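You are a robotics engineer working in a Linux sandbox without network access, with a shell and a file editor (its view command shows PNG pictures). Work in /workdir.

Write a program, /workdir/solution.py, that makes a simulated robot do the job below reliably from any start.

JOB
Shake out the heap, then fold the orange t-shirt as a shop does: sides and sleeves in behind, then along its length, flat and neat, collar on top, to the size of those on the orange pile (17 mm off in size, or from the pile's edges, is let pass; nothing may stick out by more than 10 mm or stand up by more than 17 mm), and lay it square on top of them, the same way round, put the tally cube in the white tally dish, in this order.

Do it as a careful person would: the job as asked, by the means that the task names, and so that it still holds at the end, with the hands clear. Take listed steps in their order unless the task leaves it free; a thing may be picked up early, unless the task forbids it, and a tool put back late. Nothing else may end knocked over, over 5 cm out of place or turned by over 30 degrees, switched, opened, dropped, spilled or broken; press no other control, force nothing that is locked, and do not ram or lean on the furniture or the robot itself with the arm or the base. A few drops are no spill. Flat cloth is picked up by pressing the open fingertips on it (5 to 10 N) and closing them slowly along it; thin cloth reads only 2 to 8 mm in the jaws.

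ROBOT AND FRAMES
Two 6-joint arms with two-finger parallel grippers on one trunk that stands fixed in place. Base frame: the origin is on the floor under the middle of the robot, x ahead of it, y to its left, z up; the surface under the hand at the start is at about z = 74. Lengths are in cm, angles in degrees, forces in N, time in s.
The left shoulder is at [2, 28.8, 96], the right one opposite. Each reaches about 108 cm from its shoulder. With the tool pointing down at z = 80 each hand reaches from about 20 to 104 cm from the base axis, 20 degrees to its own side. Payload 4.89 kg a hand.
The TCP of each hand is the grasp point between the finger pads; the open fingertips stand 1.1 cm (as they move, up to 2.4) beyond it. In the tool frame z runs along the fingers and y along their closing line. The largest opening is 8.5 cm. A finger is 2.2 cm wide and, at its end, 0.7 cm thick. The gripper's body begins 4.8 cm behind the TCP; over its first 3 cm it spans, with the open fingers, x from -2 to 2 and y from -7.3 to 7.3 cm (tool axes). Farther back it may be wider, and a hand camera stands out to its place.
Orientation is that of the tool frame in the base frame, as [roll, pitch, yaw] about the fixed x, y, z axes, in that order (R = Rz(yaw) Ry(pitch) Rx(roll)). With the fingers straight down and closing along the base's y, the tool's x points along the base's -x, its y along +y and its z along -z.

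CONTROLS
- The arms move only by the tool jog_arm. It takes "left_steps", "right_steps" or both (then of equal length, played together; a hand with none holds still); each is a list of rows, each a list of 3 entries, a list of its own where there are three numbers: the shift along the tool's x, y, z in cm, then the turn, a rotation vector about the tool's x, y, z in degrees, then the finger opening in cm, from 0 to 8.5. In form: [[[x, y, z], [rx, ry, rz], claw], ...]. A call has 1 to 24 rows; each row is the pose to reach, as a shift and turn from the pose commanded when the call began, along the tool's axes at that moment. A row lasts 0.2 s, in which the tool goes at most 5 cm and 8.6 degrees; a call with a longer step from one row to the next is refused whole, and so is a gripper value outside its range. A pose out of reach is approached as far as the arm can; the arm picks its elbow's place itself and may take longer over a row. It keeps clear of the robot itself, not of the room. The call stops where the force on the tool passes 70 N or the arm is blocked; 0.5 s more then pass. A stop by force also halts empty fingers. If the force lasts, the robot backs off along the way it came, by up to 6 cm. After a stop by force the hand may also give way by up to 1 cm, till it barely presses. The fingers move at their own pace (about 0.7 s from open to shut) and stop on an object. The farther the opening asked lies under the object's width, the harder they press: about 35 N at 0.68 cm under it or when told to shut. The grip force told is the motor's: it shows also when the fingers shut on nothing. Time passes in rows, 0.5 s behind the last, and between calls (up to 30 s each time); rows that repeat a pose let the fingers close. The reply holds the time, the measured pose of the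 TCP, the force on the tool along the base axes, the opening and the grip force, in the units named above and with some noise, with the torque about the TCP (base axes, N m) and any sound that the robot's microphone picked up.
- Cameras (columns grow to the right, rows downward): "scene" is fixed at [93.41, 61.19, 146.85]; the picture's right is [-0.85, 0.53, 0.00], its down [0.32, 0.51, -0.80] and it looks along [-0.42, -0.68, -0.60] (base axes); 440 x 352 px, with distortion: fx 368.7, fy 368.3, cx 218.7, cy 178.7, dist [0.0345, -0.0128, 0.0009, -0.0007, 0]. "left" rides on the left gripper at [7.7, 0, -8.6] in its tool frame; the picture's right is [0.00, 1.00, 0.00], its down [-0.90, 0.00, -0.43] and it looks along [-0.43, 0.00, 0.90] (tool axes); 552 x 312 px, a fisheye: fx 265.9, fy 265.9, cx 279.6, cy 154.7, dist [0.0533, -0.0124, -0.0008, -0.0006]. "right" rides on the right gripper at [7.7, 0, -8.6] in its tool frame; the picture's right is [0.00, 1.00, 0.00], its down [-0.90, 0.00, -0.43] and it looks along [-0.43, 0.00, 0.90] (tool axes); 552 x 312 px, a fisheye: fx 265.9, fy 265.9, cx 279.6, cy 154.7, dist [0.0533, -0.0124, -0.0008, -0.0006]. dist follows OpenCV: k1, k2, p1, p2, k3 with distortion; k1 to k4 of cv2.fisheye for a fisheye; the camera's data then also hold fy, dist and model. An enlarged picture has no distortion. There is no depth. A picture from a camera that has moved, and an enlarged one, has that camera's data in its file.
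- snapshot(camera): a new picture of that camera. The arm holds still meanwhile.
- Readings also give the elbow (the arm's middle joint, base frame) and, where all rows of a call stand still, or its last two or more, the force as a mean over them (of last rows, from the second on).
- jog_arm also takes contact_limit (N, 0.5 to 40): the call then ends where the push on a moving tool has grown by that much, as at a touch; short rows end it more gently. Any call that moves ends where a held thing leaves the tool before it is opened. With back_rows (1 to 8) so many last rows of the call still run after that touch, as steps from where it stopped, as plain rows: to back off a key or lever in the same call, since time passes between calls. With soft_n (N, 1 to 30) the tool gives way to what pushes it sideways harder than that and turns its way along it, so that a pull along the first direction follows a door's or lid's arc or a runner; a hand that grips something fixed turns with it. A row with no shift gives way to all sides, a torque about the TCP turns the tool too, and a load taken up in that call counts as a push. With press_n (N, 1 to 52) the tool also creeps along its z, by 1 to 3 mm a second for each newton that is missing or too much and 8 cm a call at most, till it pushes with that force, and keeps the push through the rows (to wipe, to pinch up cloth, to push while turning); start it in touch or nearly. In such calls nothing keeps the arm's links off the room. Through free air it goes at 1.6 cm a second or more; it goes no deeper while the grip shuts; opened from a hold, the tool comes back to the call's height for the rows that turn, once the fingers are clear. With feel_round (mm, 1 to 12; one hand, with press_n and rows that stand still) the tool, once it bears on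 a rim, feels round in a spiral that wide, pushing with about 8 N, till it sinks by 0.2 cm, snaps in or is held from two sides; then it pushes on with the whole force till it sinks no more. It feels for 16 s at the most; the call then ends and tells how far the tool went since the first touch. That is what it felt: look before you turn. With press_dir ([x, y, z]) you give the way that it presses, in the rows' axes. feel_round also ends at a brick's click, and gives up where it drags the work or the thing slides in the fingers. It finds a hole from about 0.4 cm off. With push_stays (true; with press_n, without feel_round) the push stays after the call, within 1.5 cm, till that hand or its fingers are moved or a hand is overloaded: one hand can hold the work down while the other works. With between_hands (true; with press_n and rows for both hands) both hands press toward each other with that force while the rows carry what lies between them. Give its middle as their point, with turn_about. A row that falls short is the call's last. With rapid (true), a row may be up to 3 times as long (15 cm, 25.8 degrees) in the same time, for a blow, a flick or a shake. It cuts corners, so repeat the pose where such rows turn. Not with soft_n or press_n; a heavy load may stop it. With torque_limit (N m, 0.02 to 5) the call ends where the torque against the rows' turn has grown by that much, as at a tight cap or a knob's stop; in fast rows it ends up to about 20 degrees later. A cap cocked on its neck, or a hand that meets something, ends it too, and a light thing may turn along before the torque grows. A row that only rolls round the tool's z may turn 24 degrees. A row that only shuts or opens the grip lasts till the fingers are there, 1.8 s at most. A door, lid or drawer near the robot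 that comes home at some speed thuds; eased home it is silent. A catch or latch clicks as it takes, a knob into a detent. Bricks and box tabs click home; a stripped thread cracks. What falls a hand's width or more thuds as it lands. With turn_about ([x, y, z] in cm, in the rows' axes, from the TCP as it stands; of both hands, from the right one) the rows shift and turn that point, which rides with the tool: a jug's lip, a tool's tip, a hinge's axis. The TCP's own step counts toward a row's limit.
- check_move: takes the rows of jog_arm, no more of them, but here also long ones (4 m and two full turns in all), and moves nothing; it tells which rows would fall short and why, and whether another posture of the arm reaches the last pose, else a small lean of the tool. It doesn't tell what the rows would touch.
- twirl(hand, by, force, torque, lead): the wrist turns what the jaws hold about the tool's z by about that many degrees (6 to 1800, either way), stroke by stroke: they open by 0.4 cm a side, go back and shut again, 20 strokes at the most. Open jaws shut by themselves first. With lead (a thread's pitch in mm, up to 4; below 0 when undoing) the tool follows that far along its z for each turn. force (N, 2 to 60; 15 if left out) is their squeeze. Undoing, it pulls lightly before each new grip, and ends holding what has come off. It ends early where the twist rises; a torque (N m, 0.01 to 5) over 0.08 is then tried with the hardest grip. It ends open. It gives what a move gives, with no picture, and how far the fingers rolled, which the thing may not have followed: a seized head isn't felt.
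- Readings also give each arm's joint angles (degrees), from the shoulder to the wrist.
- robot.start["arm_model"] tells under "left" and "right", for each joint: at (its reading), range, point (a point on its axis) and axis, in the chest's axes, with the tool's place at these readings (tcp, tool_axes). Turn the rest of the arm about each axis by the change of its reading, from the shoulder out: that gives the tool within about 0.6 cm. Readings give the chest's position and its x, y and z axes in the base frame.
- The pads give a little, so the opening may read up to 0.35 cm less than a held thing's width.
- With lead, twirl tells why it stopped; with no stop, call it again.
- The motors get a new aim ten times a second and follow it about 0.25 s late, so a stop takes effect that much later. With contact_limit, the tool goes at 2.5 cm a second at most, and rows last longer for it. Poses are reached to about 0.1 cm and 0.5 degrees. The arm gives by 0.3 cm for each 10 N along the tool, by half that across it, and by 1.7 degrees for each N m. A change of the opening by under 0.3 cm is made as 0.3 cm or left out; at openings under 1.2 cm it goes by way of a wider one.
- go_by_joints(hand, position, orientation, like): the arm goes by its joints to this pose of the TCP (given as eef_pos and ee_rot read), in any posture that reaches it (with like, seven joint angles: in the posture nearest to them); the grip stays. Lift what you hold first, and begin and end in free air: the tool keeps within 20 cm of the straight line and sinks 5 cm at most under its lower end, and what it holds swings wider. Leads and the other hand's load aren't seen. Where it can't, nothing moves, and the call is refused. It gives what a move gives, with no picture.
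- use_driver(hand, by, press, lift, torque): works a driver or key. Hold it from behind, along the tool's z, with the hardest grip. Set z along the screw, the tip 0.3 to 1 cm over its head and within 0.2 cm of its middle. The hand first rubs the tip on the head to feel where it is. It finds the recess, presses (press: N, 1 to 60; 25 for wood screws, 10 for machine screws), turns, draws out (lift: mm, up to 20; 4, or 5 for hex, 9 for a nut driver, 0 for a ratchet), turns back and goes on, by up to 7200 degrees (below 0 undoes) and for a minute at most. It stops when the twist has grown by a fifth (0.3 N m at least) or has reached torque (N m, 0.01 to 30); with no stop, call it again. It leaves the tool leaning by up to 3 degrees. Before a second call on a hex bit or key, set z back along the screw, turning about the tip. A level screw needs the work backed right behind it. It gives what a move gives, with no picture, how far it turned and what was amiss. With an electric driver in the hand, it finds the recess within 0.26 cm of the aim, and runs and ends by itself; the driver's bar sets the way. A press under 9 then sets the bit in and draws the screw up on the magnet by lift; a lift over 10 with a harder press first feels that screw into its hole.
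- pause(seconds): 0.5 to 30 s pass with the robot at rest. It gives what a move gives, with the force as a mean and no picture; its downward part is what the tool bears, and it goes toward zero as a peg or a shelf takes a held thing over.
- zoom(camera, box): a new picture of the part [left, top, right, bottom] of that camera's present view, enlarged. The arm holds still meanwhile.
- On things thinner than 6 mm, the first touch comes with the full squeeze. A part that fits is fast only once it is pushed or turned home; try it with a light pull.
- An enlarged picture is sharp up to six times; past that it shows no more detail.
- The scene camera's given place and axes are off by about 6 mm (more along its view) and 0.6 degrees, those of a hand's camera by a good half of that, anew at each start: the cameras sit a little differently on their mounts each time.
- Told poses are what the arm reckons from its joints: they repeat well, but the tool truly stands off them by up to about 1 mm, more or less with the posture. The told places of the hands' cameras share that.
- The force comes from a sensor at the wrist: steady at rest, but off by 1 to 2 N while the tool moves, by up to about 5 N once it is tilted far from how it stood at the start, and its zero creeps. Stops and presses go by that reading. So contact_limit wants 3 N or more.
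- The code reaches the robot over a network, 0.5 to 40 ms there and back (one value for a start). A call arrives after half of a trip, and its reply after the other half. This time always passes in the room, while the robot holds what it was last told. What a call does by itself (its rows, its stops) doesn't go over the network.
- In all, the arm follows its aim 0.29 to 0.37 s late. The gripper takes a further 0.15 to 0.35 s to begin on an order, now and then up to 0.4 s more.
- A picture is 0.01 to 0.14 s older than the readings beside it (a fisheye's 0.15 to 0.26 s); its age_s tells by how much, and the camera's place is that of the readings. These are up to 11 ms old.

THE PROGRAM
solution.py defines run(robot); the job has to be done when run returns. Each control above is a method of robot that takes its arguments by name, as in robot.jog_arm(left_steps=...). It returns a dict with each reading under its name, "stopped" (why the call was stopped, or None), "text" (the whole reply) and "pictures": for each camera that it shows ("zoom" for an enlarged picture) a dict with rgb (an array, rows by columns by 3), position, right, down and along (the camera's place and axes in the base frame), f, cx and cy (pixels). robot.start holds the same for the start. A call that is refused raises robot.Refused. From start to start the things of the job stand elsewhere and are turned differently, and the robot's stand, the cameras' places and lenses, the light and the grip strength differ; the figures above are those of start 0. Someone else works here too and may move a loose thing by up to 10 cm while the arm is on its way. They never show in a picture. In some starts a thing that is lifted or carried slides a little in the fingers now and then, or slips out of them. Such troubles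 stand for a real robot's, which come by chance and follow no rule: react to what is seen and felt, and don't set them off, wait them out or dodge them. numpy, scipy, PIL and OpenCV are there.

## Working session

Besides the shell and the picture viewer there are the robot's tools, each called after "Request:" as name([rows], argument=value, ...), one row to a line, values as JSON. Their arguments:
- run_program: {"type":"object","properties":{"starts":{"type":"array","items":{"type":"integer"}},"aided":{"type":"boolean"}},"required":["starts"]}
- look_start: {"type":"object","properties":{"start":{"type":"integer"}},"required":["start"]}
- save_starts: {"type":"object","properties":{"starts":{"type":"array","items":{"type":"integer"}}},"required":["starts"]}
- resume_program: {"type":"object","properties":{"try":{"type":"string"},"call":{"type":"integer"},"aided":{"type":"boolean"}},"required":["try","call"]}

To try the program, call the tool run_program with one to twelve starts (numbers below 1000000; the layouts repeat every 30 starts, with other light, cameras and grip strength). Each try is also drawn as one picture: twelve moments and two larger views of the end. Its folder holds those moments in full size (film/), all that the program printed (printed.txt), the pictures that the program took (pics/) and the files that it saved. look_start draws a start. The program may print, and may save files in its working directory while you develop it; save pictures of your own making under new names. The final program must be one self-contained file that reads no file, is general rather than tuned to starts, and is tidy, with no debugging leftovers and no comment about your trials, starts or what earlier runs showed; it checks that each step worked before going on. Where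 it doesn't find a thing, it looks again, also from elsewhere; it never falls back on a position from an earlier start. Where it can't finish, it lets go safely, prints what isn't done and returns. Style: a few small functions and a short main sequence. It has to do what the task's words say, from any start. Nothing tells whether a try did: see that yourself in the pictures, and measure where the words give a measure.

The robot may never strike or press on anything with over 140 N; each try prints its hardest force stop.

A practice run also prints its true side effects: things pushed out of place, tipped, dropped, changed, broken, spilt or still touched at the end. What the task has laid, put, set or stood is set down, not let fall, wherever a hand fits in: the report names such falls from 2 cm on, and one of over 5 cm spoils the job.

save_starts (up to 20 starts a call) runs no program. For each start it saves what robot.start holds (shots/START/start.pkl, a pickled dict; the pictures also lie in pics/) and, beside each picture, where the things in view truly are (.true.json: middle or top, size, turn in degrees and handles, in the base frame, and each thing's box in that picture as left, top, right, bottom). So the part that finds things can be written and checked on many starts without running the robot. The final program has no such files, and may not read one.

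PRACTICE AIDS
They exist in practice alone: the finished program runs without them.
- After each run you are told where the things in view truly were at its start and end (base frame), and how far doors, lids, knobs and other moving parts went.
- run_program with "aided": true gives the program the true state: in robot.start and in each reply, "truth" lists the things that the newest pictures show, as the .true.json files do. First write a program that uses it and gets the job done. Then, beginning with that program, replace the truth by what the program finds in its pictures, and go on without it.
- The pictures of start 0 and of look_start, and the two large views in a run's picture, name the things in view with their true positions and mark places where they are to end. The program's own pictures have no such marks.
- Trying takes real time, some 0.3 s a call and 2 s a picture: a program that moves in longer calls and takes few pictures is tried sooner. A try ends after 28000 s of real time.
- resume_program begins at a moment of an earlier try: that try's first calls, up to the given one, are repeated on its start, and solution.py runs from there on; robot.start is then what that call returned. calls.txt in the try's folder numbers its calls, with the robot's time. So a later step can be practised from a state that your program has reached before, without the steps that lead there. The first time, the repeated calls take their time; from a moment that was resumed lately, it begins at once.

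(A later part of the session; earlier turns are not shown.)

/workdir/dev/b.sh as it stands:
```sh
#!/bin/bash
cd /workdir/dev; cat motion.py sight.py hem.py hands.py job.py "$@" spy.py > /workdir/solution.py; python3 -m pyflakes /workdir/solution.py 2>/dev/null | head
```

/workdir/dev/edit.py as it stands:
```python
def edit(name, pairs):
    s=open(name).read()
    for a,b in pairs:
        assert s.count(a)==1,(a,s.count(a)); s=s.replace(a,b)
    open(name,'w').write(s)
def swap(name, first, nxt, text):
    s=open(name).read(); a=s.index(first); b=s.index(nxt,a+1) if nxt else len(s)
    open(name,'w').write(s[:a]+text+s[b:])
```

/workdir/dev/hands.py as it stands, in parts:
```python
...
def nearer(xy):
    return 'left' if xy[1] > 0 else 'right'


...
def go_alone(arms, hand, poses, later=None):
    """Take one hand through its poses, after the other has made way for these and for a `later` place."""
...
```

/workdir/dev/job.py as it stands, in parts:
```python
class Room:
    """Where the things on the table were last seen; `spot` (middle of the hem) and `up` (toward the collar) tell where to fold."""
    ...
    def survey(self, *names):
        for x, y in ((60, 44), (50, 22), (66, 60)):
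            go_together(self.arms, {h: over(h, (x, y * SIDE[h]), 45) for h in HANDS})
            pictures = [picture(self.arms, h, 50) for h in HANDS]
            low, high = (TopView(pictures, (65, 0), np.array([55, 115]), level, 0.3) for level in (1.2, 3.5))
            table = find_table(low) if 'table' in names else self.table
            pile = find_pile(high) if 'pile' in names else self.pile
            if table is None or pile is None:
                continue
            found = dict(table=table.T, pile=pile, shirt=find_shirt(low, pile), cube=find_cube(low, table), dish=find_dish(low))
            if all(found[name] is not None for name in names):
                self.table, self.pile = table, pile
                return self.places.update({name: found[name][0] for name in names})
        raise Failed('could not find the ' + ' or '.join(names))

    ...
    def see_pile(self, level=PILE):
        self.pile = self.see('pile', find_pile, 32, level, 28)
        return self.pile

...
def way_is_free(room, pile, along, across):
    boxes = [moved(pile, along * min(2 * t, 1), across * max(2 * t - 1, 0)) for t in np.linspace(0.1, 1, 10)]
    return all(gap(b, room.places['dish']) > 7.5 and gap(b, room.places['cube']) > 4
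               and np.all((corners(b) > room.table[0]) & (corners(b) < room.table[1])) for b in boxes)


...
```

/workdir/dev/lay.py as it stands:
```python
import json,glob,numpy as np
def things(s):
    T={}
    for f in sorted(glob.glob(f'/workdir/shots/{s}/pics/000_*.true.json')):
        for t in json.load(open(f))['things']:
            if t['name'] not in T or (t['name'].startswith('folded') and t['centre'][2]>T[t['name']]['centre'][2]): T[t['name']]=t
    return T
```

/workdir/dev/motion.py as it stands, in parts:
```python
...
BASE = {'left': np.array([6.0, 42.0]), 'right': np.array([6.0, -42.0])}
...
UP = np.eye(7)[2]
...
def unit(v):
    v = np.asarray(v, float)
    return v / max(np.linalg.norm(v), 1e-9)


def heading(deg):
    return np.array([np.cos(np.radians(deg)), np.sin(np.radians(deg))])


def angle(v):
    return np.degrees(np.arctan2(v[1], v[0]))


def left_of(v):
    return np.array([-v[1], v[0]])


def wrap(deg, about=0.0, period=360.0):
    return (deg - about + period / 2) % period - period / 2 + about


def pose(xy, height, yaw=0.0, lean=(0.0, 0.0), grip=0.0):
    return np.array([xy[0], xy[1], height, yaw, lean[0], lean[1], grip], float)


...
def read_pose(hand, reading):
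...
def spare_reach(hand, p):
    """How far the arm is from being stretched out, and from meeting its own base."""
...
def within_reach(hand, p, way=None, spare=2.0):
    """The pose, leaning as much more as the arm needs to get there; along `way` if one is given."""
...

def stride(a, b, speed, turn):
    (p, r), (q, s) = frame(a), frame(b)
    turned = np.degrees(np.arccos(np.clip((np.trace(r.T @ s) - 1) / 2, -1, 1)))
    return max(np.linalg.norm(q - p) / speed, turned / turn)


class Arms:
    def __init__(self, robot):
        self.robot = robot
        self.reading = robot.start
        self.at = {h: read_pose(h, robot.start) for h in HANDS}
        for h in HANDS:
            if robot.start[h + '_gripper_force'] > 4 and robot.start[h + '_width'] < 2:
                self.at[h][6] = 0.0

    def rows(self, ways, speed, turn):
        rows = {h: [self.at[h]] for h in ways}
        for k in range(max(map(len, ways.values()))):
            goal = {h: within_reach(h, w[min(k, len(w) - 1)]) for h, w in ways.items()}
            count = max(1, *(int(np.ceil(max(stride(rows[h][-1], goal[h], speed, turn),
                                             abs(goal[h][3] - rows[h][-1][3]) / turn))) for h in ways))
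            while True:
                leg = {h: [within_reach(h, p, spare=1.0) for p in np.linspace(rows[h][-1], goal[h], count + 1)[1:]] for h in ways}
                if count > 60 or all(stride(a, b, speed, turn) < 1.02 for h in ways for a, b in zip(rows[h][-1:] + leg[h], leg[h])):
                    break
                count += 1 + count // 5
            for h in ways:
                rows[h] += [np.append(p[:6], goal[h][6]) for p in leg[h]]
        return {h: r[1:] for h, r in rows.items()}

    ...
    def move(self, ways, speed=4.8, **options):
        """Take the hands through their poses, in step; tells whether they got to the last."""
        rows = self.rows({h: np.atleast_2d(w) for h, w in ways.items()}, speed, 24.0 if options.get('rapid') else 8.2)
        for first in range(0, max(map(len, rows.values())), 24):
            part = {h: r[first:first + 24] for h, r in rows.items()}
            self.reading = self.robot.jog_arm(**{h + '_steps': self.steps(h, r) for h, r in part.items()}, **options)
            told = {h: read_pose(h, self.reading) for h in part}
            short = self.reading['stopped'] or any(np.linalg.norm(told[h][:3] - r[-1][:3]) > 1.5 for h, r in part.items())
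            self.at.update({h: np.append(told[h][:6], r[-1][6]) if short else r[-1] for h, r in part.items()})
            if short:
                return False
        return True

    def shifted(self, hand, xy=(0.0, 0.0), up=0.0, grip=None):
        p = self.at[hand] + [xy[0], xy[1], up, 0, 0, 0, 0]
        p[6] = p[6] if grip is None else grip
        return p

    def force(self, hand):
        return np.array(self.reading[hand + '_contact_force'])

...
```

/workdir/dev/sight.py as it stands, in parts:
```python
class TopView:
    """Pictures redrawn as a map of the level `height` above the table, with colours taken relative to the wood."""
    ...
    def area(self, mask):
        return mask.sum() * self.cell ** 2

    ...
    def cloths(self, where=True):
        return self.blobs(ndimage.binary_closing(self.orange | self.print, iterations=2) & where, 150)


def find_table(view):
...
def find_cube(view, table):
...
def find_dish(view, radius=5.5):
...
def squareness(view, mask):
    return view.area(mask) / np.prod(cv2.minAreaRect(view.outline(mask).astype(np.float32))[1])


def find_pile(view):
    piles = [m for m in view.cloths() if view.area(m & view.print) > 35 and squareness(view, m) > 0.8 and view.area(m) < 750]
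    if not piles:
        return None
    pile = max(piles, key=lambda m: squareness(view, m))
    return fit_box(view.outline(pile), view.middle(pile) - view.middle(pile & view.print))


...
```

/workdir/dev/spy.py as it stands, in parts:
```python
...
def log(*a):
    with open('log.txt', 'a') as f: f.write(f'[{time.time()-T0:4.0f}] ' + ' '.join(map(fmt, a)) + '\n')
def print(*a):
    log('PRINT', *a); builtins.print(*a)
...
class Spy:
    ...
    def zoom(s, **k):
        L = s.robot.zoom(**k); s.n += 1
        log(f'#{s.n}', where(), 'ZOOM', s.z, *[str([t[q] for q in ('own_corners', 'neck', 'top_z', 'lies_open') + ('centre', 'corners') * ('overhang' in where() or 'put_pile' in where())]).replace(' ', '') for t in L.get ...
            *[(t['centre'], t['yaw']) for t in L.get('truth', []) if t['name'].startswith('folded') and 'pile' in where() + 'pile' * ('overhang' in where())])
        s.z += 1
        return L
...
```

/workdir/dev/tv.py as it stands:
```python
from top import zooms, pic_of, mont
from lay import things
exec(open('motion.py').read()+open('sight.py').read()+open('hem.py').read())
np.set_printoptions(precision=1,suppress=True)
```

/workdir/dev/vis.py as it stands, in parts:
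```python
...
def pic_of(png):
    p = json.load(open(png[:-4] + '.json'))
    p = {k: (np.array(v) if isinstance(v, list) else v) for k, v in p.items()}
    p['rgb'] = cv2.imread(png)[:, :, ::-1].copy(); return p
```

```bash
cd /workdir/dev; cp job.py job_v3.py; cp hands.py hands_v3.py; cp motion.py motion_v3.py; cat > /tmp/e.py <<'E'
from edit import *
edit('motion.py',[
("""def stride(a, b, speed, turn):""",
'''def off_wall(p, wall):
    """The pose, leaning no more than leaves the wrist clear of the wall."""
    p = p.copy()
    p[4] = max(p[4], -np.degrees(np.arcsin(np.clip((wall - 5 - p[0]) / 32, -1, 1))))
    return p


def stride(a, b, speed, turn):'''),
("""        self.reading = robot.start
""","""        self.reading = robot.start
        self.wall = np.inf
"""),
("goal = {h: within_reach(h, w[min(k, len(w) - 1)]) for h, w in ways.items()}","goal = {h: within_reach(h, off_wall(w[min(k, len(w) - 1)], self.wall)) for h, w in ways.items()}"),
("""            self.at.update({h: np.append(told[h][:6], r[-1][6]) if short else r[-1] for h, r in part.items()})
""","""            for h, r in part.items():
                rests_in_air = len(r) > 2 and r[-1][2] > 10 and np.allclose(r[-1], r[-3])
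                self.at[h] = np.append(told[h][:6], r[-1][6]) if short or rests_in_air else r[-1]
"""),
])
edit('job.py',[("self.table, self.pile = table, pile\n","self.table, self.pile, self.arms.wall = table, pile, table[1, 0]\n")])
E
PYTHONPATH=. python3 /tmp/e.py
cat > exp.py <<'E'


def pushing(box, shift, lean=20, clear=0.4, rise=0.0):
    ahead, length = unit(shift), np.linalg.norm(shift)
    side = box.middle - ahead * (1.2 + (abs(ahead @ box.up) * box.length + abs(ahead @ left_of(box.up)) * box.width) / 2)
    hand, across = nearer(side + shift / 2), left_of(ahead)
    yaw = wrap(angle(ahead), angle(side - BASE[hand]))
    c, s = heading(lean); h0 = clear - 1.2 * c + 1.1 * s
    steps = [(-5, 14), (-3, 4), (-2.5, h0), *[(k, h0 + rise * (k + 2.5) / (length + 2.5)) for k in np.linspace(-2.5, length, 2 + int(length / 4))], (length - 3, 1.5), (length - 5, 14)]
    ways = [[within_reach(hand, pose(side + off * across + k * ahead, height, yaw, lean * ahead, 8.5)) for k, height in steps] for off in (0, 2.5, -2.5)]
    cramp = [round(max(abs(p[4:6] @ across) + max(0, 6 - spare_reach(hand, p)[1]) for p in poses[2:-2])) for poses in ways]
    return hand, [p + UP * 0.08 * abs(p[4:6] @ across) for p in ways[np.argmin(cramp)]], min(cramp)


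def run(robot):
    arms = Arms(robot); room = Room(arms); home = room.see_pile()
    variants = [(20, 0.4, 0), (20, 0.2, 0), (20, 0.75, 0), (12, 0.35, 0), (15, 0.25, 0.2)]
    for v in variants:
        for leg in ((8, 0), (0, 12), (0, -12), (-8, 0)):
            axis = room.pile.up if leg[0] else left_of(room.pile.up)
            shift = sum(leg) * axis
            if sum(leg) < 0: shift = ((home.middle - room.pile.middle) @ axis) * axis
            if np.linalg.norm(shift) < 2 or (sum(leg) > 0 and not way_is_free(room, room.pile, *leg)): continue
            hand, poses, cramp = pushing(room.pile, shift, *v)
            if cramp > 6 or not go_alone(arms, hand, poses[:2], poses[-3]): log('SKIP', v, leg, cramp); continue
            idle = arms.force(hand)
            ok = arms.move({hand: poses[2:-2]}); F = arms.force(hand) - idle; dh = read_pose(hand, arms.reading)[2] - poses[-3][2]
            arms.move({hand: [arms.shifted(hand, -3 * unit(shift), 2), arms.shifted(hand, -5 * unit(shift), 14)]})
            before = room.pile; room.places['pile'] = before.middle + shift; room.see_pile()
            err = room.pile.middle - before.middle - shift
            log('RESULT', v, leg, ok, 'cramp', cramp, 'F', F[:2] @ unit(shift), F[2], 'dh', dh, 'err', err @ unit(shift), err @ left_of(unit(shift)), 'turn', angle(room.pile.up) - angle(before.up))
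E
./b.sh exp.py
```

```text
(no output)
```

Request:
run_program(starts=[26,56,86,18,6,4,22,24])

```text
start 26: the program ran to its end; ended at 95 s after 43 calls; force stops 0; side effects: child tee pile was pushed out of place; picture: runs/022_start26/film.png
truly, at the start (base frame, cm): orange t-shirt middle [40.2, -28.3, 77.2], its own corners (two of the hem, then the upper outer ends) [[47.3, -24.7, 74.1], [41.0, -28.3, 74.1], [31.8, -21.1, 74.1], [48.3, -33.2, 74.1]], the middle of its top edge [31.6, -29.5, 74.5], 20% lying open; tally cube middle [33.9, 0.2, 75.2], turned 61.0 degrees; white tally dish top [63.7, -93.3, 74.3], turned -14.0 degrees; folded orange t-shirt middle [34.5, -77.4, 77.1], turned -86.0 degrees; folded orange t-shirt middle [35.7, -76.7, 75.0], turned -88.0 degrees
truly, at the end (base frame, cm): orange t-shirt middle [40.2, -28.3, 77.2], its own corners (two of the hem, then the upper outer ends) [[47.3, -24.7, 74.1], [41.0, -28.3, 74.1], [31.8, -21.1, 74.1], [48.3, -33.2, 74.1]], the middle of its top edge [31.6, -29.5, 74.5], 20% lying open; tally cube middle [33.9, 0.2, 75.2], turned 61.0 degrees; white tally dish top [63.7, -93.3, 74.3], turned -14.0 degrees; folded orange t-shirt middle [30.2, -67.8, 77.1], turned -64.0 degrees; folded orange t-shirt middle [30.9, -67.9, 75.0], turned -67.0 degrees

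start 56: the program ran to its end; ended at 11 s after 9 calls; force stops 0; side effects: none; picture: runs/022_start56/film.png
truly, at the start (base frame, cm): orange t-shirt middle [40.2, -28.3, 77.2], its own corners (two of the hem, then the upper outer ends) [[47.3, -24.7, 74.1], [41.0, -28.3, 74.1], [31.8, -21.1, 74.1], [48.3, -33.2, 74.1]], the middle of its top edge [31.6, -29.5, 74.5], 20% lying open; tally cube middle [33.9, 0.2, 75.2], turned 61.0 degrees; white tally dish top [63.7, -93.3, 74.3], turned -14.0 degrees; folded orange t-shirt middle [34.5, -77.4, 77.1], turned -86.0 degrees; folded orange t-shirt middle [35.7, -76.7, 75.0], turned -88.0 degrees
truly, at the end (base frame, cm): orange t-shirt middle [40.2, -28.3, 77.2], its own corners (two of the hem, then the upper outer ends) [[47.3, -24.7, 74.1], [41.0, -28.3, 74.1], [31.8, -21.1, 74.1], [48.3, -33.2, 74.1]], the middle of its top edge [31.6, -29.5, 74.5], 20% lying open; tally cube middle [33.9, 0.2, 75.2], turned 61.0 degrees; white tally dish top [63.7, -93.3, 74.3], turned -14.0 degrees
CRASH

start 86: the program ran to its end; ended at 207 s after 92 calls; force stops 0; side effects: child tee pile was pushed out of place; picture: runs/022_start86/film.png
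truly, at the start (base frame, cm): orange t-shirt middle [40.2, -28.3, 77.2], its own corners (two of the hem, then the upper outer ends) [[47.3, -24.7, 74.1], [41.0, -28.3, 74.1], [31.8, -21.1, 74.1], [48.3, -33.2, 74.1]], the middle of its top edge [31.6, -29.5, 74.5], 20% lying open; tally cube middle [33.9, 0.2, 75.2], turned 61.0 degrees; white tally dish top [63.7, -93.3, 74.3], turned -14.0 degrees; folded orange t-shirt middle [34.5, -77.4, 77.1], turned -86.0 degrees; folded orange t-shirt middle [35.7, -76.7, 75.0], turned -88.0 degrees
truly, at the end (base frame, cm): orange t-shirt middle [40.2, -28.3, 77.2], its own corners (two of the hem, then the upper outer ends) [[47.3, -24.7, 74.1], [41.0, -28.3, 74.1], [31.8, -21.1, 74.1], [48.3, -33.2, 74.1]], the middle of its top edge [31.6, -29.5, 74.5], 20% lying open; tally cube middle [33.9, 0.2, 75.2], turned 61.0 degrees; white tally dish top [63.7, -93.3, 74.3], turned -14.0 degrees; folded orange t-shirt middle [35.6, -78.8, 77.1], turned -50.0 degrees; folded orange t-shirt middle [35.9, -79.0, 75.0], turned -52.0 degrees; white tally dish middle [63.7, -93.3, 75.7], turned -14.0 degrees

start 18: the program ran to its end; ended at 83 s after 37 calls; force stops 0; side effects: none; picture: runs/022_start18/film.png
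truly, at the start (base frame, cm): orange t-shirt middle [48.6, 14.8, 77.2], its own corners (two of the hem, then the upper outer ends) [[56.5, 14.8, 74.1], [49.2, 14.4, 74.1], [44.1, 24.9, 74.1], [53.7, 6.8, 74.1]], the middle of its top edge [40.3, 17.4, 74.5], 21% lying open; tally cube middle [37.3, 39.6, 75.2], turned 70.0 degrees; white tally dish top [63.3, -47.0, 74.3], turned 32.0 degrees; folded orange t-shirt middle [37.1, -36.2, 77.1], turned -81.0 degrees; folded orange t-shirt middle [38.2, -35.0, 75.0], turned -83.0 degrees
truly, at the end (base frame, cm): orange t-shirt middle [48.6, 14.8, 77.2], its own corners (two of the hem, then the upper outer ends) [[56.5, 14.8, 74.1], [49.2, 14.4, 74.1], [44.1, 24.9, 74.1], [53.7, 6.8, 74.1]], the middle of its top edge [40.3, 17.4, 74.5], 21% lying open; tally cube middle [37.3, 39.6, 75.2], turned 70.0 degrees; white tally dish top [63.3, -47.0, 74.3], turned 32.0 degrees; folded orange t-shirt middle [37.1, -35.7, 77.1], turned -67.0 degrees; folded orange t-shirt middle [37.4, -36.0, 75.0], turned -71.0 degrees; white tally dish middle [63.3, -47.0, 75.7], turned 32.0 degrees

start 6: the program ran to its end; ended at 178 s after 78 calls; force stops 0; side effects: none; picture: runs/022_start6/film.png
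truly, at the start (base frame, cm): orange t-shirt middle [44.2, 8.8, 77.2], its own corners (two of the hem, then the upper outer ends) [[52.1, 9.0, 74.1], [44.8, 8.4, 74.1], [39.6, 18.8, 74.1], [49.4, 0.9, 74.1]], the middle of its top edge [35.9, 11.3, 74.5], 20% lying open; tally cube middle [34.6, 43.8, 75.2], turned 89.0 degrees; white tally dish top [59.1, -50.0, 74.3], turned -1.0 degrees; folded orange t-shirt middle [41.3, -29.3, 77.1], turned -70.0 degrees; folded orange t-shirt middle [42.2, -28.3, 75.0], turned -73.0 degrees
truly, at the end (base frame, cm): orange t-shirt middle [44.2, 8.8, 77.2], its own corners (two of the hem, then the upper outer ends) [[52.1, 9.0, 74.1], [44.8, 8.4, 74.1], [39.6, 18.8, 74.1], [49.4, 0.9, 74.1]], the middle of its top edge [35.9, 11.3, 74.5], 20% lying open; tally cube middle [34.6, 43.8, 75.2], turned 89.0 degrees; white tally dish top [59.1, -50.0, 74.3], turned -1.0 degrees; folded orange t-shirt middle [41.6, -28.9, 77.1], turned -52.0 degrees; folded orange t-shirt middle [41.5, -29.5, 75.0], turned -52.0 degrees; white tally dish middle [59.1, -50.0, 75.7], turned -1.0 degrees

start 4: the program ran to its end; ended at 191 s after 91 calls; force stops 1, the hardest at 70 N; side effects: child tee pile was pushed out of place; picture: runs/022_start4/film.png
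truly, at the start (base frame, cm): orange t-shirt middle [63.0, -21.9, 77.2], its own corners (two of the hem, then the upper outer ends) [[70.7, -23.9, 74.1], [63.6, -22.4, 74.1], [61.5, -10.9, 74.1], [65.8, -30.9, 74.1]], the middle of its top edge [55.8, -17.1, 74.5], 21% lying open; tally cube middle [55.5, 13.4, 75.2], turned 95.0 degrees; white tally dish top [78.3, -78.9, 74.3], turned 1.0 degrees; folded orange t-shirt middle [61.9, -59.9, 77.1], turned -95.0 degrees; folded orange t-shirt middle [62.9, -60.1, 75.0], turned -98.0 degrees
truly, at the end (base frame, cm): orange t-shirt middle [62.9, -22.1, 77.0], its own corners (two of the hem, then the upper outer ends) [[70.7, -23.9, 74.1], [63.5, -22.4, 74.1], [61.4, -10.9, 74.1], [64.8, -28.1, 75.1]], the middle of its top edge [55.8, -17.1, 74.5], 19% lying open; tally cube middle [55.5, 13.4, 75.2], turned 95.0 degrees; white tally dish top [78.3, -78.9, 74.3], turned 1.0 degrees
CRASH

start 22: the program ran to its end; ended at 252 s after 110 calls; force stops 0; side effects: none; picture: runs/022_start22/film.png
truly, at the start (base frame, cm): orange t-shirt middle [63.5, -3.5, 77.2], its own corners (two of the hem, then the upper outer ends) [[70.9, -6.2, 74.1], [63.9, -4.1, 74.1], [62.7, 7.5, 74.1], [65.6, -12.7, 74.1]], the middle of its top edge [56.6, 1.8, 74.5], 20% lying open; tally cube middle [57.6, 20.7, 75.2], turned 88.0 degrees; white tally dish top [83.1, -69.8, 74.3], turned -11.0 degrees; folded orange t-shirt middle [58.9, -58.8, 77.1], turned -66.0 degrees; folded orange t-shirt middle [59.7, -58.2, 75.0], turned -68.0 degrees; white tally dish middle [83.1, -69.8, 75.7], turned -11.0 degrees
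truly, at the end (base frame, cm): orange t-shirt middle [63.5, -3.5, 77.2], its own corners (two of the hem, then the upper outer ends) [[70.9, -6.2, 74.1], [63.9, -4.1, 74.1], [62.7, 7.5, 74.1], [65.6, -12.7, 74.1]], the middle of its top edge [56.6, 1.8, 74.5], 20% lying open; tally cube middle [57.6, 20.7, 75.2], turned 88.0 degrees; white tally dish top [83.1, -69.8, 74.3], turned -11.0 degrees; folded orange t-shirt middle [58.7, -58.6, 77.1], turned -50.0 degrees; folded orange t-shirt middle [58.8, -59.0, 75.0], turned -49.0 degrees; white tally dish middle [83.1, -69.8, 75.7], turned -11.0 degrees

start 24: the program ran to its end; ended at 259 s after 114 calls; force stops 0; side effects: child tee pile was pushed out of place; child tee pile was pushed out of place; picture: runs/022_start24/film.png
truly, at the start (base frame, cm): orange t-shirt middle [67.7, -17.1, 77.2], its own corners (two of the hem, then the upper outer ends) [[75.5, -18.9, 74.1], [68.3, -17.7, 74.1], [65.8, -6.2, 74.1], [70.8, -26.0, 74.1]], the middle of its top edge [60.4, -12.6, 74.5], 21% lying open; tally cube middle [60.6, 20.0, 75.2], turned 65.0 degrees; white tally dish top [81.2, -77.7, 74.3], turned -20.0 degrees; folded orange t-shirt middle [66.9, -54.3, 77.1], turned -102.0 degrees; folded orange t-shirt middle [67.9, -54.4, 75.0], turned -105.0 degrees
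truly, at the end (base frame, cm): orange t-shirt middle [67.7, -17.5, 76.9], its own corners (two of the hem, then the upper outer ends) [[75.5, -18.9, 74.1], [68.3, -17.7, 74.1], [65.8, -6.2, 74.1], [70.8, -26.1, 74.1]], the middle of its top edge [60.4, -12.6, 74.5], 20% lying open; tally cube middle [60.6, 20.0, 75.2], turned 65.0 degrees; white tally dish top [81.2, -77.7, 74.3], turned -20.0 degrees; folded orange t-shirt middle [67.0, -54.5, 77.1], turned -69.0 degrees; folded orange t-shirt middle [67.7, -54.7, 75.0], turned -71.0 degrees; white tally dish middle [81.2, -77.7, 75.7], turned -20.0 degrees
```

```bash
cd /workdir/runs; for s in 26 56 86 18 6 4 22 24; do echo == $s; grep -h -E "RESULT|SKIP|STOP|Failed|Error" 022_start$s/log.txt | cut -c8-170; done; tail -30 022_start56/log.txt | cut -c1-200
```

```text
== 26
RESULT (20 0.4 0) (8 0) True cramp 0 F -2.98 3.6 dh 0.08 err -0.05 0.23 turn 1.86
RESULT (20 0.4 0) (0 12) True cramp 0 F -0.93 -1.4 dh -0.02 err -0.01 0.78 turn 5.73
RESULT (20 0.4 0) (0 -12) True cramp 0 F 1.43 -0.6 dh 0.09 err -0.09 -0.15 turn 0.84
RESULT (20 0.4 0) (-8 0) True cramp 0 F -0.51 -0.1 dh -0.02 err 0.16 0.51 turn 3.11
RESULT (20 0.2 0) (8 0) True cramp 0 F -0.26 0.2 dh -0.0 err -0.03 0.6 turn 2.63
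RESULT (20 0.2 0) (0 12) True cramp 0 F -0.95 -1.3 dh -0.03 err 0.12 0.69 turn 5.73
SKIP (20 0.2 0) (0 -12) 10
RESULT (20 0.2 0) (-8 0) True cramp 0 F -2.63 3.1 dh 0.09 err 0.12 0.7 turn 3.11
SKIP (20 0.75 0) (0 -12) 14
SKIP (12 0.35 0) (0 -12) 12
SKIP (15 0.25 0.2) (0 -12) 13
== 56
se Failed('could not find the ' + ' or '.join(names))
th>.Failed: could not find the table or pile or shirt or cube or dish
== 86
RESULT (20 0.4 0) (8 0) True cramp 0 F -1.48 1.4 dh 0.14 err -0.47 0.01 turn 0.36
RESULT (20 0.4 0) (0 12) True cramp 0 F -0.82 -0.2 dh -0.05 err -0.35 0.51 turn 4.78
RESULT (20 0.4 0) (0 -12) True cramp 0 F -1.27 1.0 dh 0.02 err -0.13 0.06 turn 1.18
RESULT (20 0.4 0) (-8 0) True cramp 0 F -1.47 0.0 dh 0.08 err 0.06 0.68 turn 2.32
RESULT (20 0.2 0) (8 0) True cramp 0 F -1.19 1.4 dh 0.1 err -0.32 0.37 turn 1.4
RESULT (20 0.2 0) (0 12) True cramp 0 F -1.17 0.9 dh 0.03 err -0.15 0.44 turn 4.82
RESULT (20 0.2 0) (0 -12) True cramp 5 F -0.73 -0.5 dh -0.05 err -0.27 -0.11 turn 1.34
RESULT (20 0.2 0) (-8 0) True cramp 0 F -1.88 1.4 dh 0.14 err 0.12 0.7 turn 2.94
#51  t 114.7 r [27.5, -80.9, 7.1, 23.2, 18.4, 7.9] F[0.2, -0.9, -0.7] w8.53 STOP stopped in row 3 (right hand): the held thing left the tool; the commanded pose is
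RESULT (20 0.75 0) (8 0) True cramp 0 F -5.52 8.6 dh 0.31 err -0.42 0.85 turn 6.01
SKIP (20 0.75 0) (0 12) 0
RESULT (20 0.75 0) (-8 0) True cramp 0 F -1.92 2.3 dh 0.2 err -0.21 0.63 turn 3.0
RESULT (12 0.35 0) (8 0) True cramp 0 F -0.58 0.1 dh 0.01 err -0.05 0.4 turn 2.22
SKIP (12 0.35 0) (0 12) 0
RESULT (12 0.35 0) (-8 0) True cramp 0 F -1.42 1.3 dh 0.07 err 0.22 0.56 turn 3.06
RESULT (15 0.25 0.2) (8 0) True cramp 0 F -0.77 1.2 dh 0.09 err -0.32 0.31 turn 1.3
RESULT (15 0.25 0.2) (-8 0) True cramp 0 F -0.91 0.5 dh 0.06 err 0.29 0.42 turn 2.02
== 18
RESULT (20 0.4 0) (0 12) True cramp 0 F -0.08 -0.5 dh -0.03 err 0.04 0.23 turn 3.99
RESULT (20 0.4 0) (0 -12) True cramp 0 F -1.21 0.4 dh 0.04 err -0.44 0.02 turn 0.38
RESULT (20 0.2 0) (8 0) True cramp 6 F -0.42 -0.4 dh 0.07 err 0.53 0.71 turn 3.13
RESULT (20 0.2 0) (0 12) True cramp 0 F -0.73 -0.1 dh 0.03 err 0.52 0.71 turn 6.1
RESULT (20 0.2 0) (0 -12) True cramp 0 F -0.79 0.3 dh -0.0 err -0.79 0.23 turn 1.06
RESULT (20 0.2 0) (-8 0) True cramp 0 F -2.47 3.0 dh 0.09 err -0.1 0.28 turn -0.21
SKIP (20 0.75 0) (8 0) 15
SKIP (12 0.35 0) (8 0) 13
SKIP (15 0.25 0.2) (8 0) 14
== 6
RESULT (20 0.4 0) (8 0) True cramp 4 F -1.88 3.7 dh 0.06 err 0.25 -0.17 turn -1.17
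RESULT (20 0.4 0) (0 12) True cramp 0 F -0.44 -0.5 dh 0.04 err -0.69 0.47 turn 3.04
RESULT (20 0.4 0) (0 -12) True cramp 0 F -0.61 -0.3 dh 0.06 err 0.24 -0.27 turn -0.72
RESULT (20 0.4 0) (-8 0) True cramp 0 F -1.56 1.7 dh 0.02 err -0.24 0.51 turn 1.69
RESULT (20 0.2 0) (8 0) True cramp 4 F -0.53 0.6 dh 0.13 err 0.32 0.58 turn 4.44
RESULT (20 0.2 0) (0 12) True cramp 0 F -0.72 -0.6 dh -0.02 err -0.7 0.42 turn 4.04
RESULT (20 0.2 0) (0 -12) True cramp 0 F -0.77 -0.1 dh 0.01 err 0.16 -0.03 turn 0.49
RESULT (20 0.2 0) (-8 0) True cramp 0 F -1.37 0.5 dh 0.05 err -0.14 0.53 turn 2.55
SKIP (20 0.75 0) (8 0) 14
RESULT (20 0.75 0) (0 12) True cramp 0 F -2.11 3.3 dh 0.14 err -0.57 0.55 turn 4.73
RESULT (20 0.75 0) (0 -12) True cramp 0 F -2.0 2.3 dh 0.18 err -0.16 0.01 turn -0.63
SKIP (12 0.35 0) (8 0) 13
RESULT (12 0.35 0) (0 12) True cramp 0 F -0.79 -0.5 dh 0.05 err -0.31 0.45 turn 2.61
RESULT (12 0.35 0) (0 -12) True cramp 0 F -0.81 -0.3 dh -0.02 err 0.15 -0.37 turn -1.83
SKIP (15 0.25 0.2) (8 0) 14
RESULT (15 0.25 0.2) (0 12) True cramp 0 F -0.16 -0.4 dh 0.0 err -0.22 0.02 turn 2.44
RESULT (15 0.25 0.2) (0 -12) True cramp 0 F -0.56 -0.5 dh 0.01 err 0.02 -0.24 turn -2.54
== 4
RESULT (20 0.4 0) (8 0) True cramp 0 F -0.5 0.0 dh -0.06 err -0.49 0.13 turn 0.72
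RESULT (20 0.4 0) (0 12) True cramp 0 F -0.23 -0.3 dh -0.01 err -0.44 0.65 turn 4.74
RESULT (20 0.4 0) (0 -12) True cramp 0 F -0.61 0.8 dh -0.02 err 0.24 0.06 turn 0.72
RESULT (20 0.4 0) (-8 0) True cramp 0 F -1.01 0.8 dh 0.02 err 0.62 0.47 turn 2.64
RESULT (20 0.2 0) (8 0) True cramp 0 F -0.33 0.0 dh -0.02 err -0.62 0.32 turn 1.78
RESULT (20 0.2 0) (0 12) True cramp 0 F -1.55 -0.4 dh -0.05 err -0.43 0.64 turn 5.07
RESULT (20 0.2 0) (0 -12) True cramp 0 F -0.88 0.8 dh -0.03 err -0.21 -0.15 turn 0.28
RESULT (20 0.2 0) (-8 0) True cramp 0 F -0.84 0.3 dh 0.04 err 0.95 0.59 turn 2.83
RESULT (20 0.75 0) (8 0) True cramp 0 F -4.22 5.3 dh 0.3 err -0.61 0.56 turn 4.41
RESULT (20 0.75 0) (0 12) True cramp 0 F -2.66 3.8 dh 0.26 err -0.05 0.58 turn 4.57
#61  t 136.2 r [61.6, -42.5, 0.1, -67.4, 7.6, -18.5] F[1.0, 1.0, 0.6] w8.5 STOP stopped in row 5 (right hand): the force on the tool passed its limit at 70 N (the 
RESULT (20 0.75 0) (0 -12) False cramp 0 F -0.38 0.2 dh 0.08 err -5.9 -0.0 turn -1.37
RESULT (20 0.75 0) (-8 0) True cramp 0 F -2.48 3.4 dh 0.18 err 0.39 0.29 turn 1.15
RESULT (12 0.35 0) (8 0) True cramp 0 F -2.13 3.0 dh 0.1 err -0.55 0.05 turn 0.11
se Failed('could not find the ' + ' or '.join(names))
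th>.Failed: could not find the pile
== 22
RESULT (20 0.4 0) (8 0) True cramp 0 F -2.87 3.3 dh 0.16 err -0.23 -0.09 turn -0.39
RESULT (20 0.4 0) (0 12) True cramp 0 F -1.11 -0.5 dh 0.02 err -0.52 0.52 turn 4.11
RESULT (20 0.4 0) (0 -12) True cramp 0 F -0.94 0.0 dh -0.02 err -0.11 0.31 turn -0.49
RESULT (20 0.4 0) (-8 0) True cramp 0 F 0.0 0.1 dh 0.04 err -0.0 0.33 turn 1.49
RESULT (20 0.2 0) (8 0) True cramp 0 F -0.46 0.3 dh -0.05 err -0.1 0.2 turn 1.44
RESULT (20 0.2 0) (0 12) True cramp 0 F -0.91 -0.5 dh 0.04 err -0.41 0.48 turn 3.16
RESULT (20 0.2 0) (0 -12) True cramp 0 F -0.89 -0.1 dh -0.02 err -0.21 0.15 turn -1.0
RESULT (20 0.2 0) (-8 0) True cramp 0 F -0.65 1.0 dh -0.08 err -0.23 0.25 turn 1.23
#50  t 114.3 r [52.8, -62.6, 7.0, 33.4, 16.9, 11.3] F[-0.3, -1.6, -2.2] w8.52 STOP stopped in row 3 (right hand): the held thing left the tool; the commanded pose 
RESULT (20 0.75 0) (8 0) True cramp 0 F -6.19 8.2 dh 0.34 err -0.11 0.59 turn 4.23
RESULT (20 0.75 0) (0 12) True cramp 0 F -4.23 4.7 dh 0.21 err -0.51 0.27 turn 3.72
RESULT (20 0.75 0) (0 -12) True cramp 0 F -3.11 5.2 dh 0.11 err -0.26 -0.19 turn -1.87
RESULT (20 0.75 0) (-8 0) True cramp 0 F -3.3 4.0 dh 0.17 err -0.49 0.02 turn 0.68
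RESULT (12 0.35 0) (8 0) True cramp 0 F -0.53 0.1 dh 0.04 err 0.09 0.12 turn 0.23
RESULT (12 0.35 0) (0 12) True cramp 0 F -1.06 -0.7 dh 0.04 err -0.24 0.52 turn 3.04
RESULT (12 0.35 0) (0 -12) True cramp 0 F -0.85 0.3 dh 0.05 err 0.24 -0.01 turn -1.54
RESULT (12 0.35 0) (-8 0) True cramp 0 F 0.14 -0.5 dh -0.0 err 0.15 0.16 turn 0.82
RESULT (15 0.25 0.2) (8 0) True cramp 0 F -2.12 1.8 dh -0.06 err 0.28 -0.02 turn -0.19
RESULT (15 0.25 0.2) (0 12) True cramp 0 F -0.79 -0.5 dh 0.01 err -0.01 0.25 turn 1.43
RESULT (15 0.25 0.2) (0 -12) True cramp 0 F -1.27 0.0 dh 0.03 err -0.02 0.12 turn -2.55
RESULT (15 0.25 0.2) (-8 0) True cramp 0 F -1.57 -0.5 dh 0.07 err 0.12 0.14 turn -0.22
== 24
RESULT (20 0.4 0) (8 0) True cramp 0 F 0.02 1.4 dh -0.01 err -0.24 0.05 turn 0.51
RESULT (20 0.4 0) (0 12) True cramp 0 F -2.22 -0.9 dh -0.03 err -0.42 0.46 turn 4.52
RESULT (20 0.4 0) (0 -12) True cramp 0 F -0.55 0.8 dh 0.03 err 0.08 -0.15 turn 0.19
RESULT (20 0.4 0) (-8 0) True cramp 0 F -1.05 0.8 dh 0.08 err 0.12 0.41 turn 2.01
RESULT (20 0.2 0) (8 0) True cramp 0 F -0.17 -1.3 dh 0.0 err -0.25 0.36 turn 1.26
RESULT (20 0.2 0) (0 12) True cramp 0 F -0.07 -1.1 dh -0.04 err -0.22 0.55 turn 4.54
RESULT (20 0.2 0) (0 -12) True cramp 0 F -1.0 -0.6 dh 0.05 err -0.1 -0.02 turn 0.1
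RESULT (20 0.2 0) (-8 0) True cramp 1 F -1.1 0.0 dh 0.01 err 0.33 0.5 turn 2.1
RESULT (20 0.75 0) (8 0) True cramp 0 F -1.43 2.4 dh 0.09 err -0.12 0.55 turn 2.34
RESULT (20 0.75 0) (0 12) True cramp 0 F -4.6 4.7 dh 0.14 err -0.27 0.53 turn 5.15
RESULT (20 0.75 0) (0 -12) True cramp 0 F -3.19 5.3 dh 0.15 err 0.25 -0.1 turn -0.2
RESULT (20 0.75 0) (-8 0) True cramp 1 F -2.29 3.0 dh 0.18 err -0.03 0.41 turn 2.33
RESULT (12 0.35 0) (8 0) True cramp 0 F -1.5 -0.2 dh -0.01 err 0.08 0.3 turn 1.07
RESULT (12 0.35 0) (0 12) True cramp 0 F 0.13 -0.1 dh 0.08 err -0.1 0.36 turn 3.01
RESULT (12 0.35 0) (0 -12) True cramp 0 F 0.47 -1.0 dh -0.03 err 0.3 -0.14 turn -0.58
RESULT (12 0.35 0) (-8 0) True cramp 0 F -0.78 -0.7 dh 0.06 err 0.39 0.15 turn 1.8
RESULT (15 0.25 0.2) (8 0) True cramp 0 F -1.58 0.9 dh 0.1 err -0.01 0.03 turn -0.17
RESULT (15 0.25 0.2) (0 12) True cramp 0 F -0.97 -0.6 dh -0.01 err -0.11 0.55 turn 3.06
RESULT (15 0.25 0.2) (0 -12) True cramp 0 F -0.16 -0.4 dh 0.1 err 0.11 0.01 turn -0.41
RESULT (15 0.25 0.2) (-8 0) True cramp 0 F -1.44 1.0 dh 0.0 err 0.15 0.31 turn 1.56
[   5] #1 survey t 3.7 l [67.7, 44.0, 44.9, 0.1, -0.0, 0.0] F[-0.1, -0.4, 0.0] w8.51 r [67.7, -44.0, 45.0, 0.0, -0.0, -0.0] F[0.1, -0.4, -0.2] w8.51 
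[   7] #2 survey ZOOM 0
[   9] #3 survey ZOOM 1
[  16] #4 survey t 7.8 l [57.7, 22.0, 45.0, 0.1, -0.0, 0.0] F[-0.3, 0.1, 0.3] w8.51 r [57.6, -22.1, 45.0, 0.0, -0.0, -0.0] F[-1.4, 0.2, -0.2] w8.51 
[  17] #5 survey ZOOM 2
[  19] #6 survey ZOOM 3
[  25] #7 survey t 11.3 l [73.9, 59.9, 45.0, -0.4, -0.0, -0.0] F[-0.3, 0.1, -0.2] w8.51 r [73.7, -60.0, 45.0, -0.0, -0.0, -0.0] F[-0.4, 0.1, 0.3] w8.51 
[  26] #8 survey ZOOM 4
[  28] #9 survey ZOOM 5
[  29] CRASH Traceback (most recent call last):
  File "solution.py", line 928, in run
    try: _run(Spy(robot))
         ~~~~^^^^^^^^^^^^
  File "solution.py", line 875, in run
    arms = Arms(robot); room = Room(arms); home = room.see_pile()
                               ~~~~^^^^^^
  File "solution.py", line 503, in __init__
    self.survey('table', 'pile', 'shirt', 'cube', 'dish')
    ~~~~~~~~~~~^^^^^^^^^^^^^^^^^^^^^^^^^^^^^^^^^^^^^^^^^^
  File "solution.py", line 518, in survey
    raise Failed('could not find the ' + ' or '.join(names))
<run_path>.Failed: could not find the table or pile or shirt or cube or dish
```

```bash
cd /workdir/dev; cat top.py | head -30; cat > sv.py <<'E'
exec(open('tv.py').read())
import sys,glob
d=sys.argv[1]
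zs=sorted(glob.glob(f'/workdir/runs/{d}/pics/*zoom.png'))
ims=[]
for k in range(0,min(len(zs),int(sys.argv[2]) if sys.argv[2:] else 2),2):
    P=[pic_of(z) for z in zs[k:k+2]]
    low,high=(TopView(P,(65,0),np.array([55,115]),l,0.3) for l in (1.2,3.5))
    table=find_table(low); pile=find_pile(high)
    print(table,pile,find_cube(low,table),find_dish(low),[(round(high.area(m)),round(high.area(m&high.print)),round(squareness(high,m),2)) for m in high.cloths()])
    ims+=[p['rgb'] for p in P]
    if k==0:
        f=lambda a,s:np.clip(128+a*s,0,255).astype(np.uint8)
        cv2.imwrite('/workdir/m2.png',np.vstack([f(low.red,300),f(low.yellow,200),(low.orange*255+low.print*128).astype(np.uint8)])[::-1,::-1])
cv2.imwrite('/workdir/m.png',np.hstack(ims[:2])[...,::-1])
E
python3 sv.py 022_start56 6
```

```text
import sys, glob
from vis import *
from mont import mont
def top(png, B, res, step=5):
    o=ortho(pic_of(png),*B,res=res,z=74.4)
    o=grid(o,*B,res,step)[:,:,::-1].copy()
    cv2.putText(o,png.split('/')[-3][4:]+' '+png.split('/')[-1][:3],(40,14),0,0.5,(255,255,255),1)
    return o
def zooms(run, s): return sorted(glob.glob(f'/workdir/runs/{run}_start{s}/pics/*zoom.png'))
[[  20.5 -101.5]
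 [  87.7   17.6]] None (array([34.5,  0.2]), 63.43500900268555) (array([ 63.7, -94.9]), 5.5) [(327, 0, np.float64(0.74)), (276, 5, np.float64(0.75))]
[[ 20.2 -87.1]
 [ 87.4  16.4]] None (array([34.1,  0.2]), 45.00007247924805) None [(191, 0, np.float64(0.63)), (274, 0, np.float64(0.73))]
[[  24.4 -103. ]
 [  88.    18.8]] None None (array([ 63.4, -94.6]), 5.5) [(312, 0, np.float64(0.76)), (284, 11, np.float64(0.74))]
```

View /workdir/m.png

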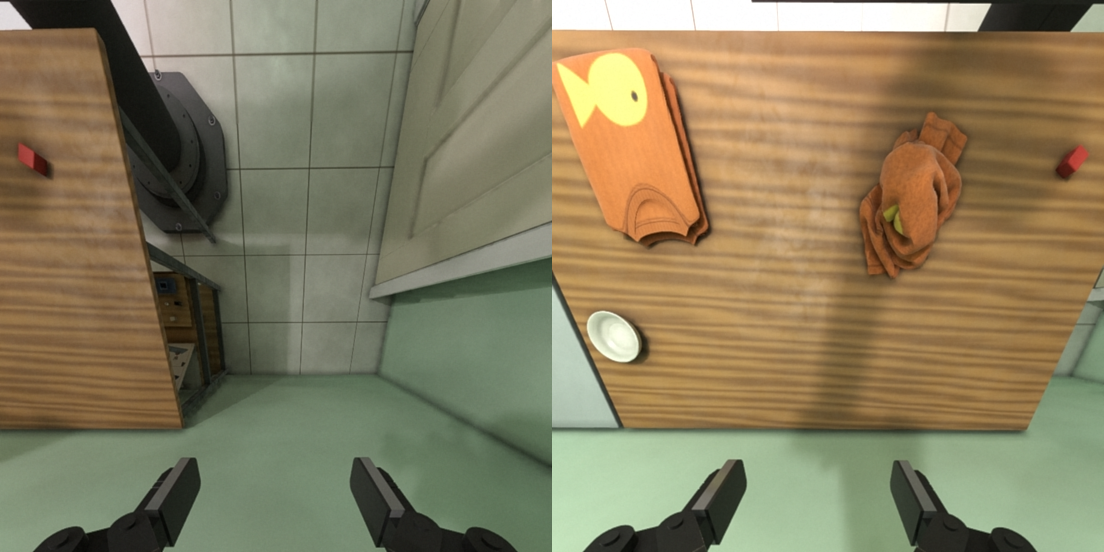

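Request:
save_starts(starts=[1000,1001,1002,1003,1004,1005,1006,1007,1008,1009,1010,1011,1012,1013,1014,1015,1016,1017,1018,1019])

```text
shots/1000: start.pkl, pics/000_scene.true.json, pics/000_right.true.json, pics/000_left.true.json
shots/1001: start.pkl, pics/000_scene.true.json, pics/000_right.true.json, pics/000_left.true.json
shots/1002: start.pkl, pics/000_scene.true.json, pics/000_right.true.json, pics/000_left.true.json
shots/1003: start.pkl, pics/000_scene.true.json, pics/000_right.true.json, pics/000_left.true.json
shots/1004: start.pkl, pics/000_scene.true.json, pics/000_right.true.json, pics/000_left.true.json
shots/1005: start.pkl, pics/000_scene.true.json, pics/000_right.true.json, pics/000_left.true.json
shots/1006: start.pkl, pics/000_scene.true.json, pics/000_right.true.json, pics/000_left.true.json
shots/1007: start.pkl, pics/000_scene.true.json, pics/000_right.true.json, pics/000_left.true.json
shots/1008: start.pkl, pics/000_scene.true.json, pics/000_right.true.json, pics/000_left.true.json
shots/1009: start.pkl, pics/000_scene.true.json, pics/000_right.true.json, pics/000_left.true.json
shots/1010: start.pkl, pics/000_scene.true.json, pics/000_right.true.json, pics/000_left.true.json
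shots/1011: start.pkl, pics/000_scene.true.json, pics/000_right.true.json, pics/000_left.true.json
shots/1012: start.pkl, pics/000_scene.true.json, pics/000_right.true.json, pics/000_left.true.json
shots/1013: start.pkl, pics/000_scene.true.json, pics/000_right.true.json, pics/000_left.true.json
shots/1014: start.pkl, pics/000_scene.true.json, pics/000_right.true.json, pics/000_left.true.json
shots/1015: start.pkl, pics/000_scene.true.json, pics/000_right.true.json, pics/000_left.true.json
shots/1016: start.pkl, pics/000_scene.true.json, pics/000_right.true.json, pics/000_left.true.json
shots/1017: start.pkl, pics/000_scene.true.json, pics/000_right.true.json, pics/000_left.true.json
shots/1018: start.pkl, pics/000_scene.true.json, pics/000_right.true.json, pics/000_left.true.json
shots/1019: start.pkl, pics/000_scene.true.json, pics/000_right.true.json, pics/000_left.true.json
```

Request:
save_starts(starts=[1020,1021,1022,1023,1024,1025,1026,1027,1028,1029,1030,1031,1032,1033,1034,1035,1036,1037,1038,1039])

```text
shots/1020: start.pkl, pics/000_scene.true.json, pics/000_right.true.json, pics/000_left.true.json
shots/1021: start.pkl, pics/000_scene.true.json, pics/000_right.true.json, pics/000_left.true.json
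shots/1022: start.pkl, pics/000_scene.true.json, pics/000_right.true.json, pics/000_left.true.json
shots/1023: start.pkl, pics/000_scene.true.json, pics/000_right.true.json, pics/000_left.true.json
shots/1024: start.pkl, pics/000_scene.true.json, pics/000_right.true.json, pics/000_left.true.json
shots/1025: start.pkl, pics/000_scene.true.json, pics/000_right.true.json, pics/000_left.true.json
shots/1026: start.pkl, pics/000_scene.true.json, pics/000_right.true.json, pics/000_left.true.json
shots/1027: start.pkl, pics/000_scene.true.json, pics/000_right.true.json, pics/000_left.true.json
shots/1028: start.pkl, pics/000_scene.true.json, pics/000_right.true.json, pics/000_left.true.json
shots/1029: start.pkl, pics/000_scene.true.json, pics/000_right.true.json, pics/000_left.true.json
shots/1030: start.pkl, pics/000_scene.true.json, pics/000_right.true.json, pics/000_left.true.json
shots/1031: start.pkl, pics/000_scene.true.json, pics/000_right.true.json, pics/000_left.true.json
shots/1032: start.pkl, pics/000_scene.true.json, pics/000_right.true.json, pics/000_left.true.json
shots/1033: start.pkl, pics/000_scene.true.json, pics/000_right.true.json, pics/000_left.true.json
shots/1034: start.pkl, pics/000_scene.true.json, pics/000_right.true.json, pics/000_left.true.json
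shots/1035: start.pkl, pics/000_scene.true.json, pics/000_right.true.json, pics/000_left.true.json
shots/1036: start.pkl, pics/000_scene.true.json, pics/000_right.true.json, pics/000_left.true.json
shots/1037: start.pkl, pics/000_scene.true.json, pics/000_right.true.json, pics/000_left.true.json
shots/1038: start.pkl, pics/000_scene.true.json, pics/000_right.true.json, pics/000_left.true.json
shots/1039: start.pkl, pics/000_scene.true.json, pics/000_right.true.json, pics/000_left.true.json
```

Request:
save_starts(starts=[1040,1041,1042,1043,1044,1045,1046,1047,1048,1049,1050,1051,1052,1053,1054,1055,1056,1057,1058,1059])

```text
shots/1040: start.pkl, pics/000_scene.true.json, pics/000_right.true.json, pics/000_left.true.json
shots/1041: start.pkl, pics/000_scene.true.json, pics/000_right.true.json, pics/000_left.true.json
shots/1042: start.pkl, pics/000_scene.true.json, pics/000_right.true.json, pics/000_left.true.json
shots/1043: start.pkl, pics/000_scene.true.json, pics/000_right.true.json, pics/000_left.true.json
shots/1044: start.pkl, pics/000_scene.true.json, pics/000_right.true.json, pics/000_left.true.json
shots/1045: start.pkl, pics/000_scene.true.json, pics/000_right.true.json, pics/000_left.true.json
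shots/1046: start.pkl, pics/000_scene.true.json, pics/000_right.true.json, pics/000_left.true.json
shots/1047: start.pkl, pics/000_scene.true.json, pics/000_right.true.json, pics/000_left.true.json
shots/1048: start.pkl, pics/000_scene.true.json, pics/000_right.true.json, pics/000_left.true.json
shots/1049: start.pkl, pics/000_scene.true.json, pics/000_right.true.json, pics/000_left.true.json
shots/1050: start.pkl, pics/000_scene.true.json, pics/000_right.true.json, pics/000_left.true.json
shots/1051: start.pkl, pics/000_scene.true.json, pics/000_right.true.json, pics/000_left.true.json
shots/1052: start.pkl, pics/000_scene.true.json, pics/000_right.true.json, pics/000_left.true.json
shots/1053: start.pkl, pics/000_scene.true.json, pics/000_right.true.json, pics/000_left.true.json
shots/1054: start.pkl, pics/000_scene.true.json, pics/000_right.true.json, pics/000_left.true.json
shots/1055: start.pkl, pics/000_scene.true.json, pics/000_right.true.json, pics/000_left.true.json
shots/1056: start.pkl, pics/000_scene.true.json, pics/000_right.true.json, pics/000_left.true.json
shots/1057: start.pkl, pics/000_scene.true.json, pics/000_right.true.json, pics/000_left.true.json
shots/1058: start.pkl, pics/000_scene.true.json, pics/000_right.true.json, pics/000_left.true.json
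shots/1059: start.pkl, pics/000_scene.true.json, pics/000_right.true.json, pics/000_left.true.json
```

Request:
save_starts(starts=[1060,1061,1062,1063,1064,1065,1066,1067,1068,1069,1070,1071,1072,1073,1074,1075,1076,1077,1078,1079])

```text
shots/1060: start.pkl, pics/000_scene.true.json, pics/000_right.true.json, pics/000_left.true.json
shots/1061: start.pkl, pics/000_scene.true.json, pics/000_right.true.json, pics/000_left.true.json
shots/1062: start.pkl, pics/000_scene.true.json, pics/000_right.true.json, pics/000_left.true.json
shots/1063: start.pkl, pics/000_scene.true.json, pics/000_right.true.json, pics/000_left.true.json
shots/1064: start.pkl, pics/000_scene.true.json, pics/000_right.true.json, pics/000_left.true.json
shots/1065: start.pkl, pics/000_scene.true.json, pics/000_right.true.json, pics/000_left.true.json
shots/1066: start.pkl, pics/000_scene.true.json, pics/000_right.true.json, pics/000_left.true.json
shots/1067: start.pkl, pics/000_scene.true.json, pics/000_right.true.json, pics/000_left.true.json
shots/1068: start.pkl, pics/000_scene.true.json, pics/000_right.true.json, pics/000_left.true.json
shots/1069: start.pkl, pics/000_scene.true.json, pics/000_right.true.json, pics/000_left.true.json
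shots/1070: start.pkl, pics/000_scene.true.json, pics/000_right.true.json, pics/000_left.true.json
shots/1071: start.pkl, pics/000_scene.true.json, pics/000_right.true.json, pics/000_left.true.json
shots/1072: start.pkl, pics/000_scene.true.json, pics/000_right.true.json, pics/000_left.true.json
shots/1073: start.pkl, pics/000_scene.true.json, pics/000_right.true.json, pics/000_left.true.json
shots/1074: start.pkl, pics/000_scene.true.json, pics/000_right.true.json, pics/000_left.true.json
shots/1075: start.pkl, pics/000_scene.true.json, pics/000_right.true.json, pics/000_left.true.json
shots/1076: start.pkl, pics/000_scene.true.json, pics/000_right.true.json, pics/000_left.true.json
shots/1077: start.pkl, pics/000_scene.true.json, pics/000_right.true.json, pics/000_left.true.json
shots/1078: start.pkl, pics/000_scene.true.json, pics/000_right.true.json, pics/000_left.true.json
shots/1079: start.pkl, pics/000_scene.true.json, pics/000_right.true.json, pics/000_left.true.json
```

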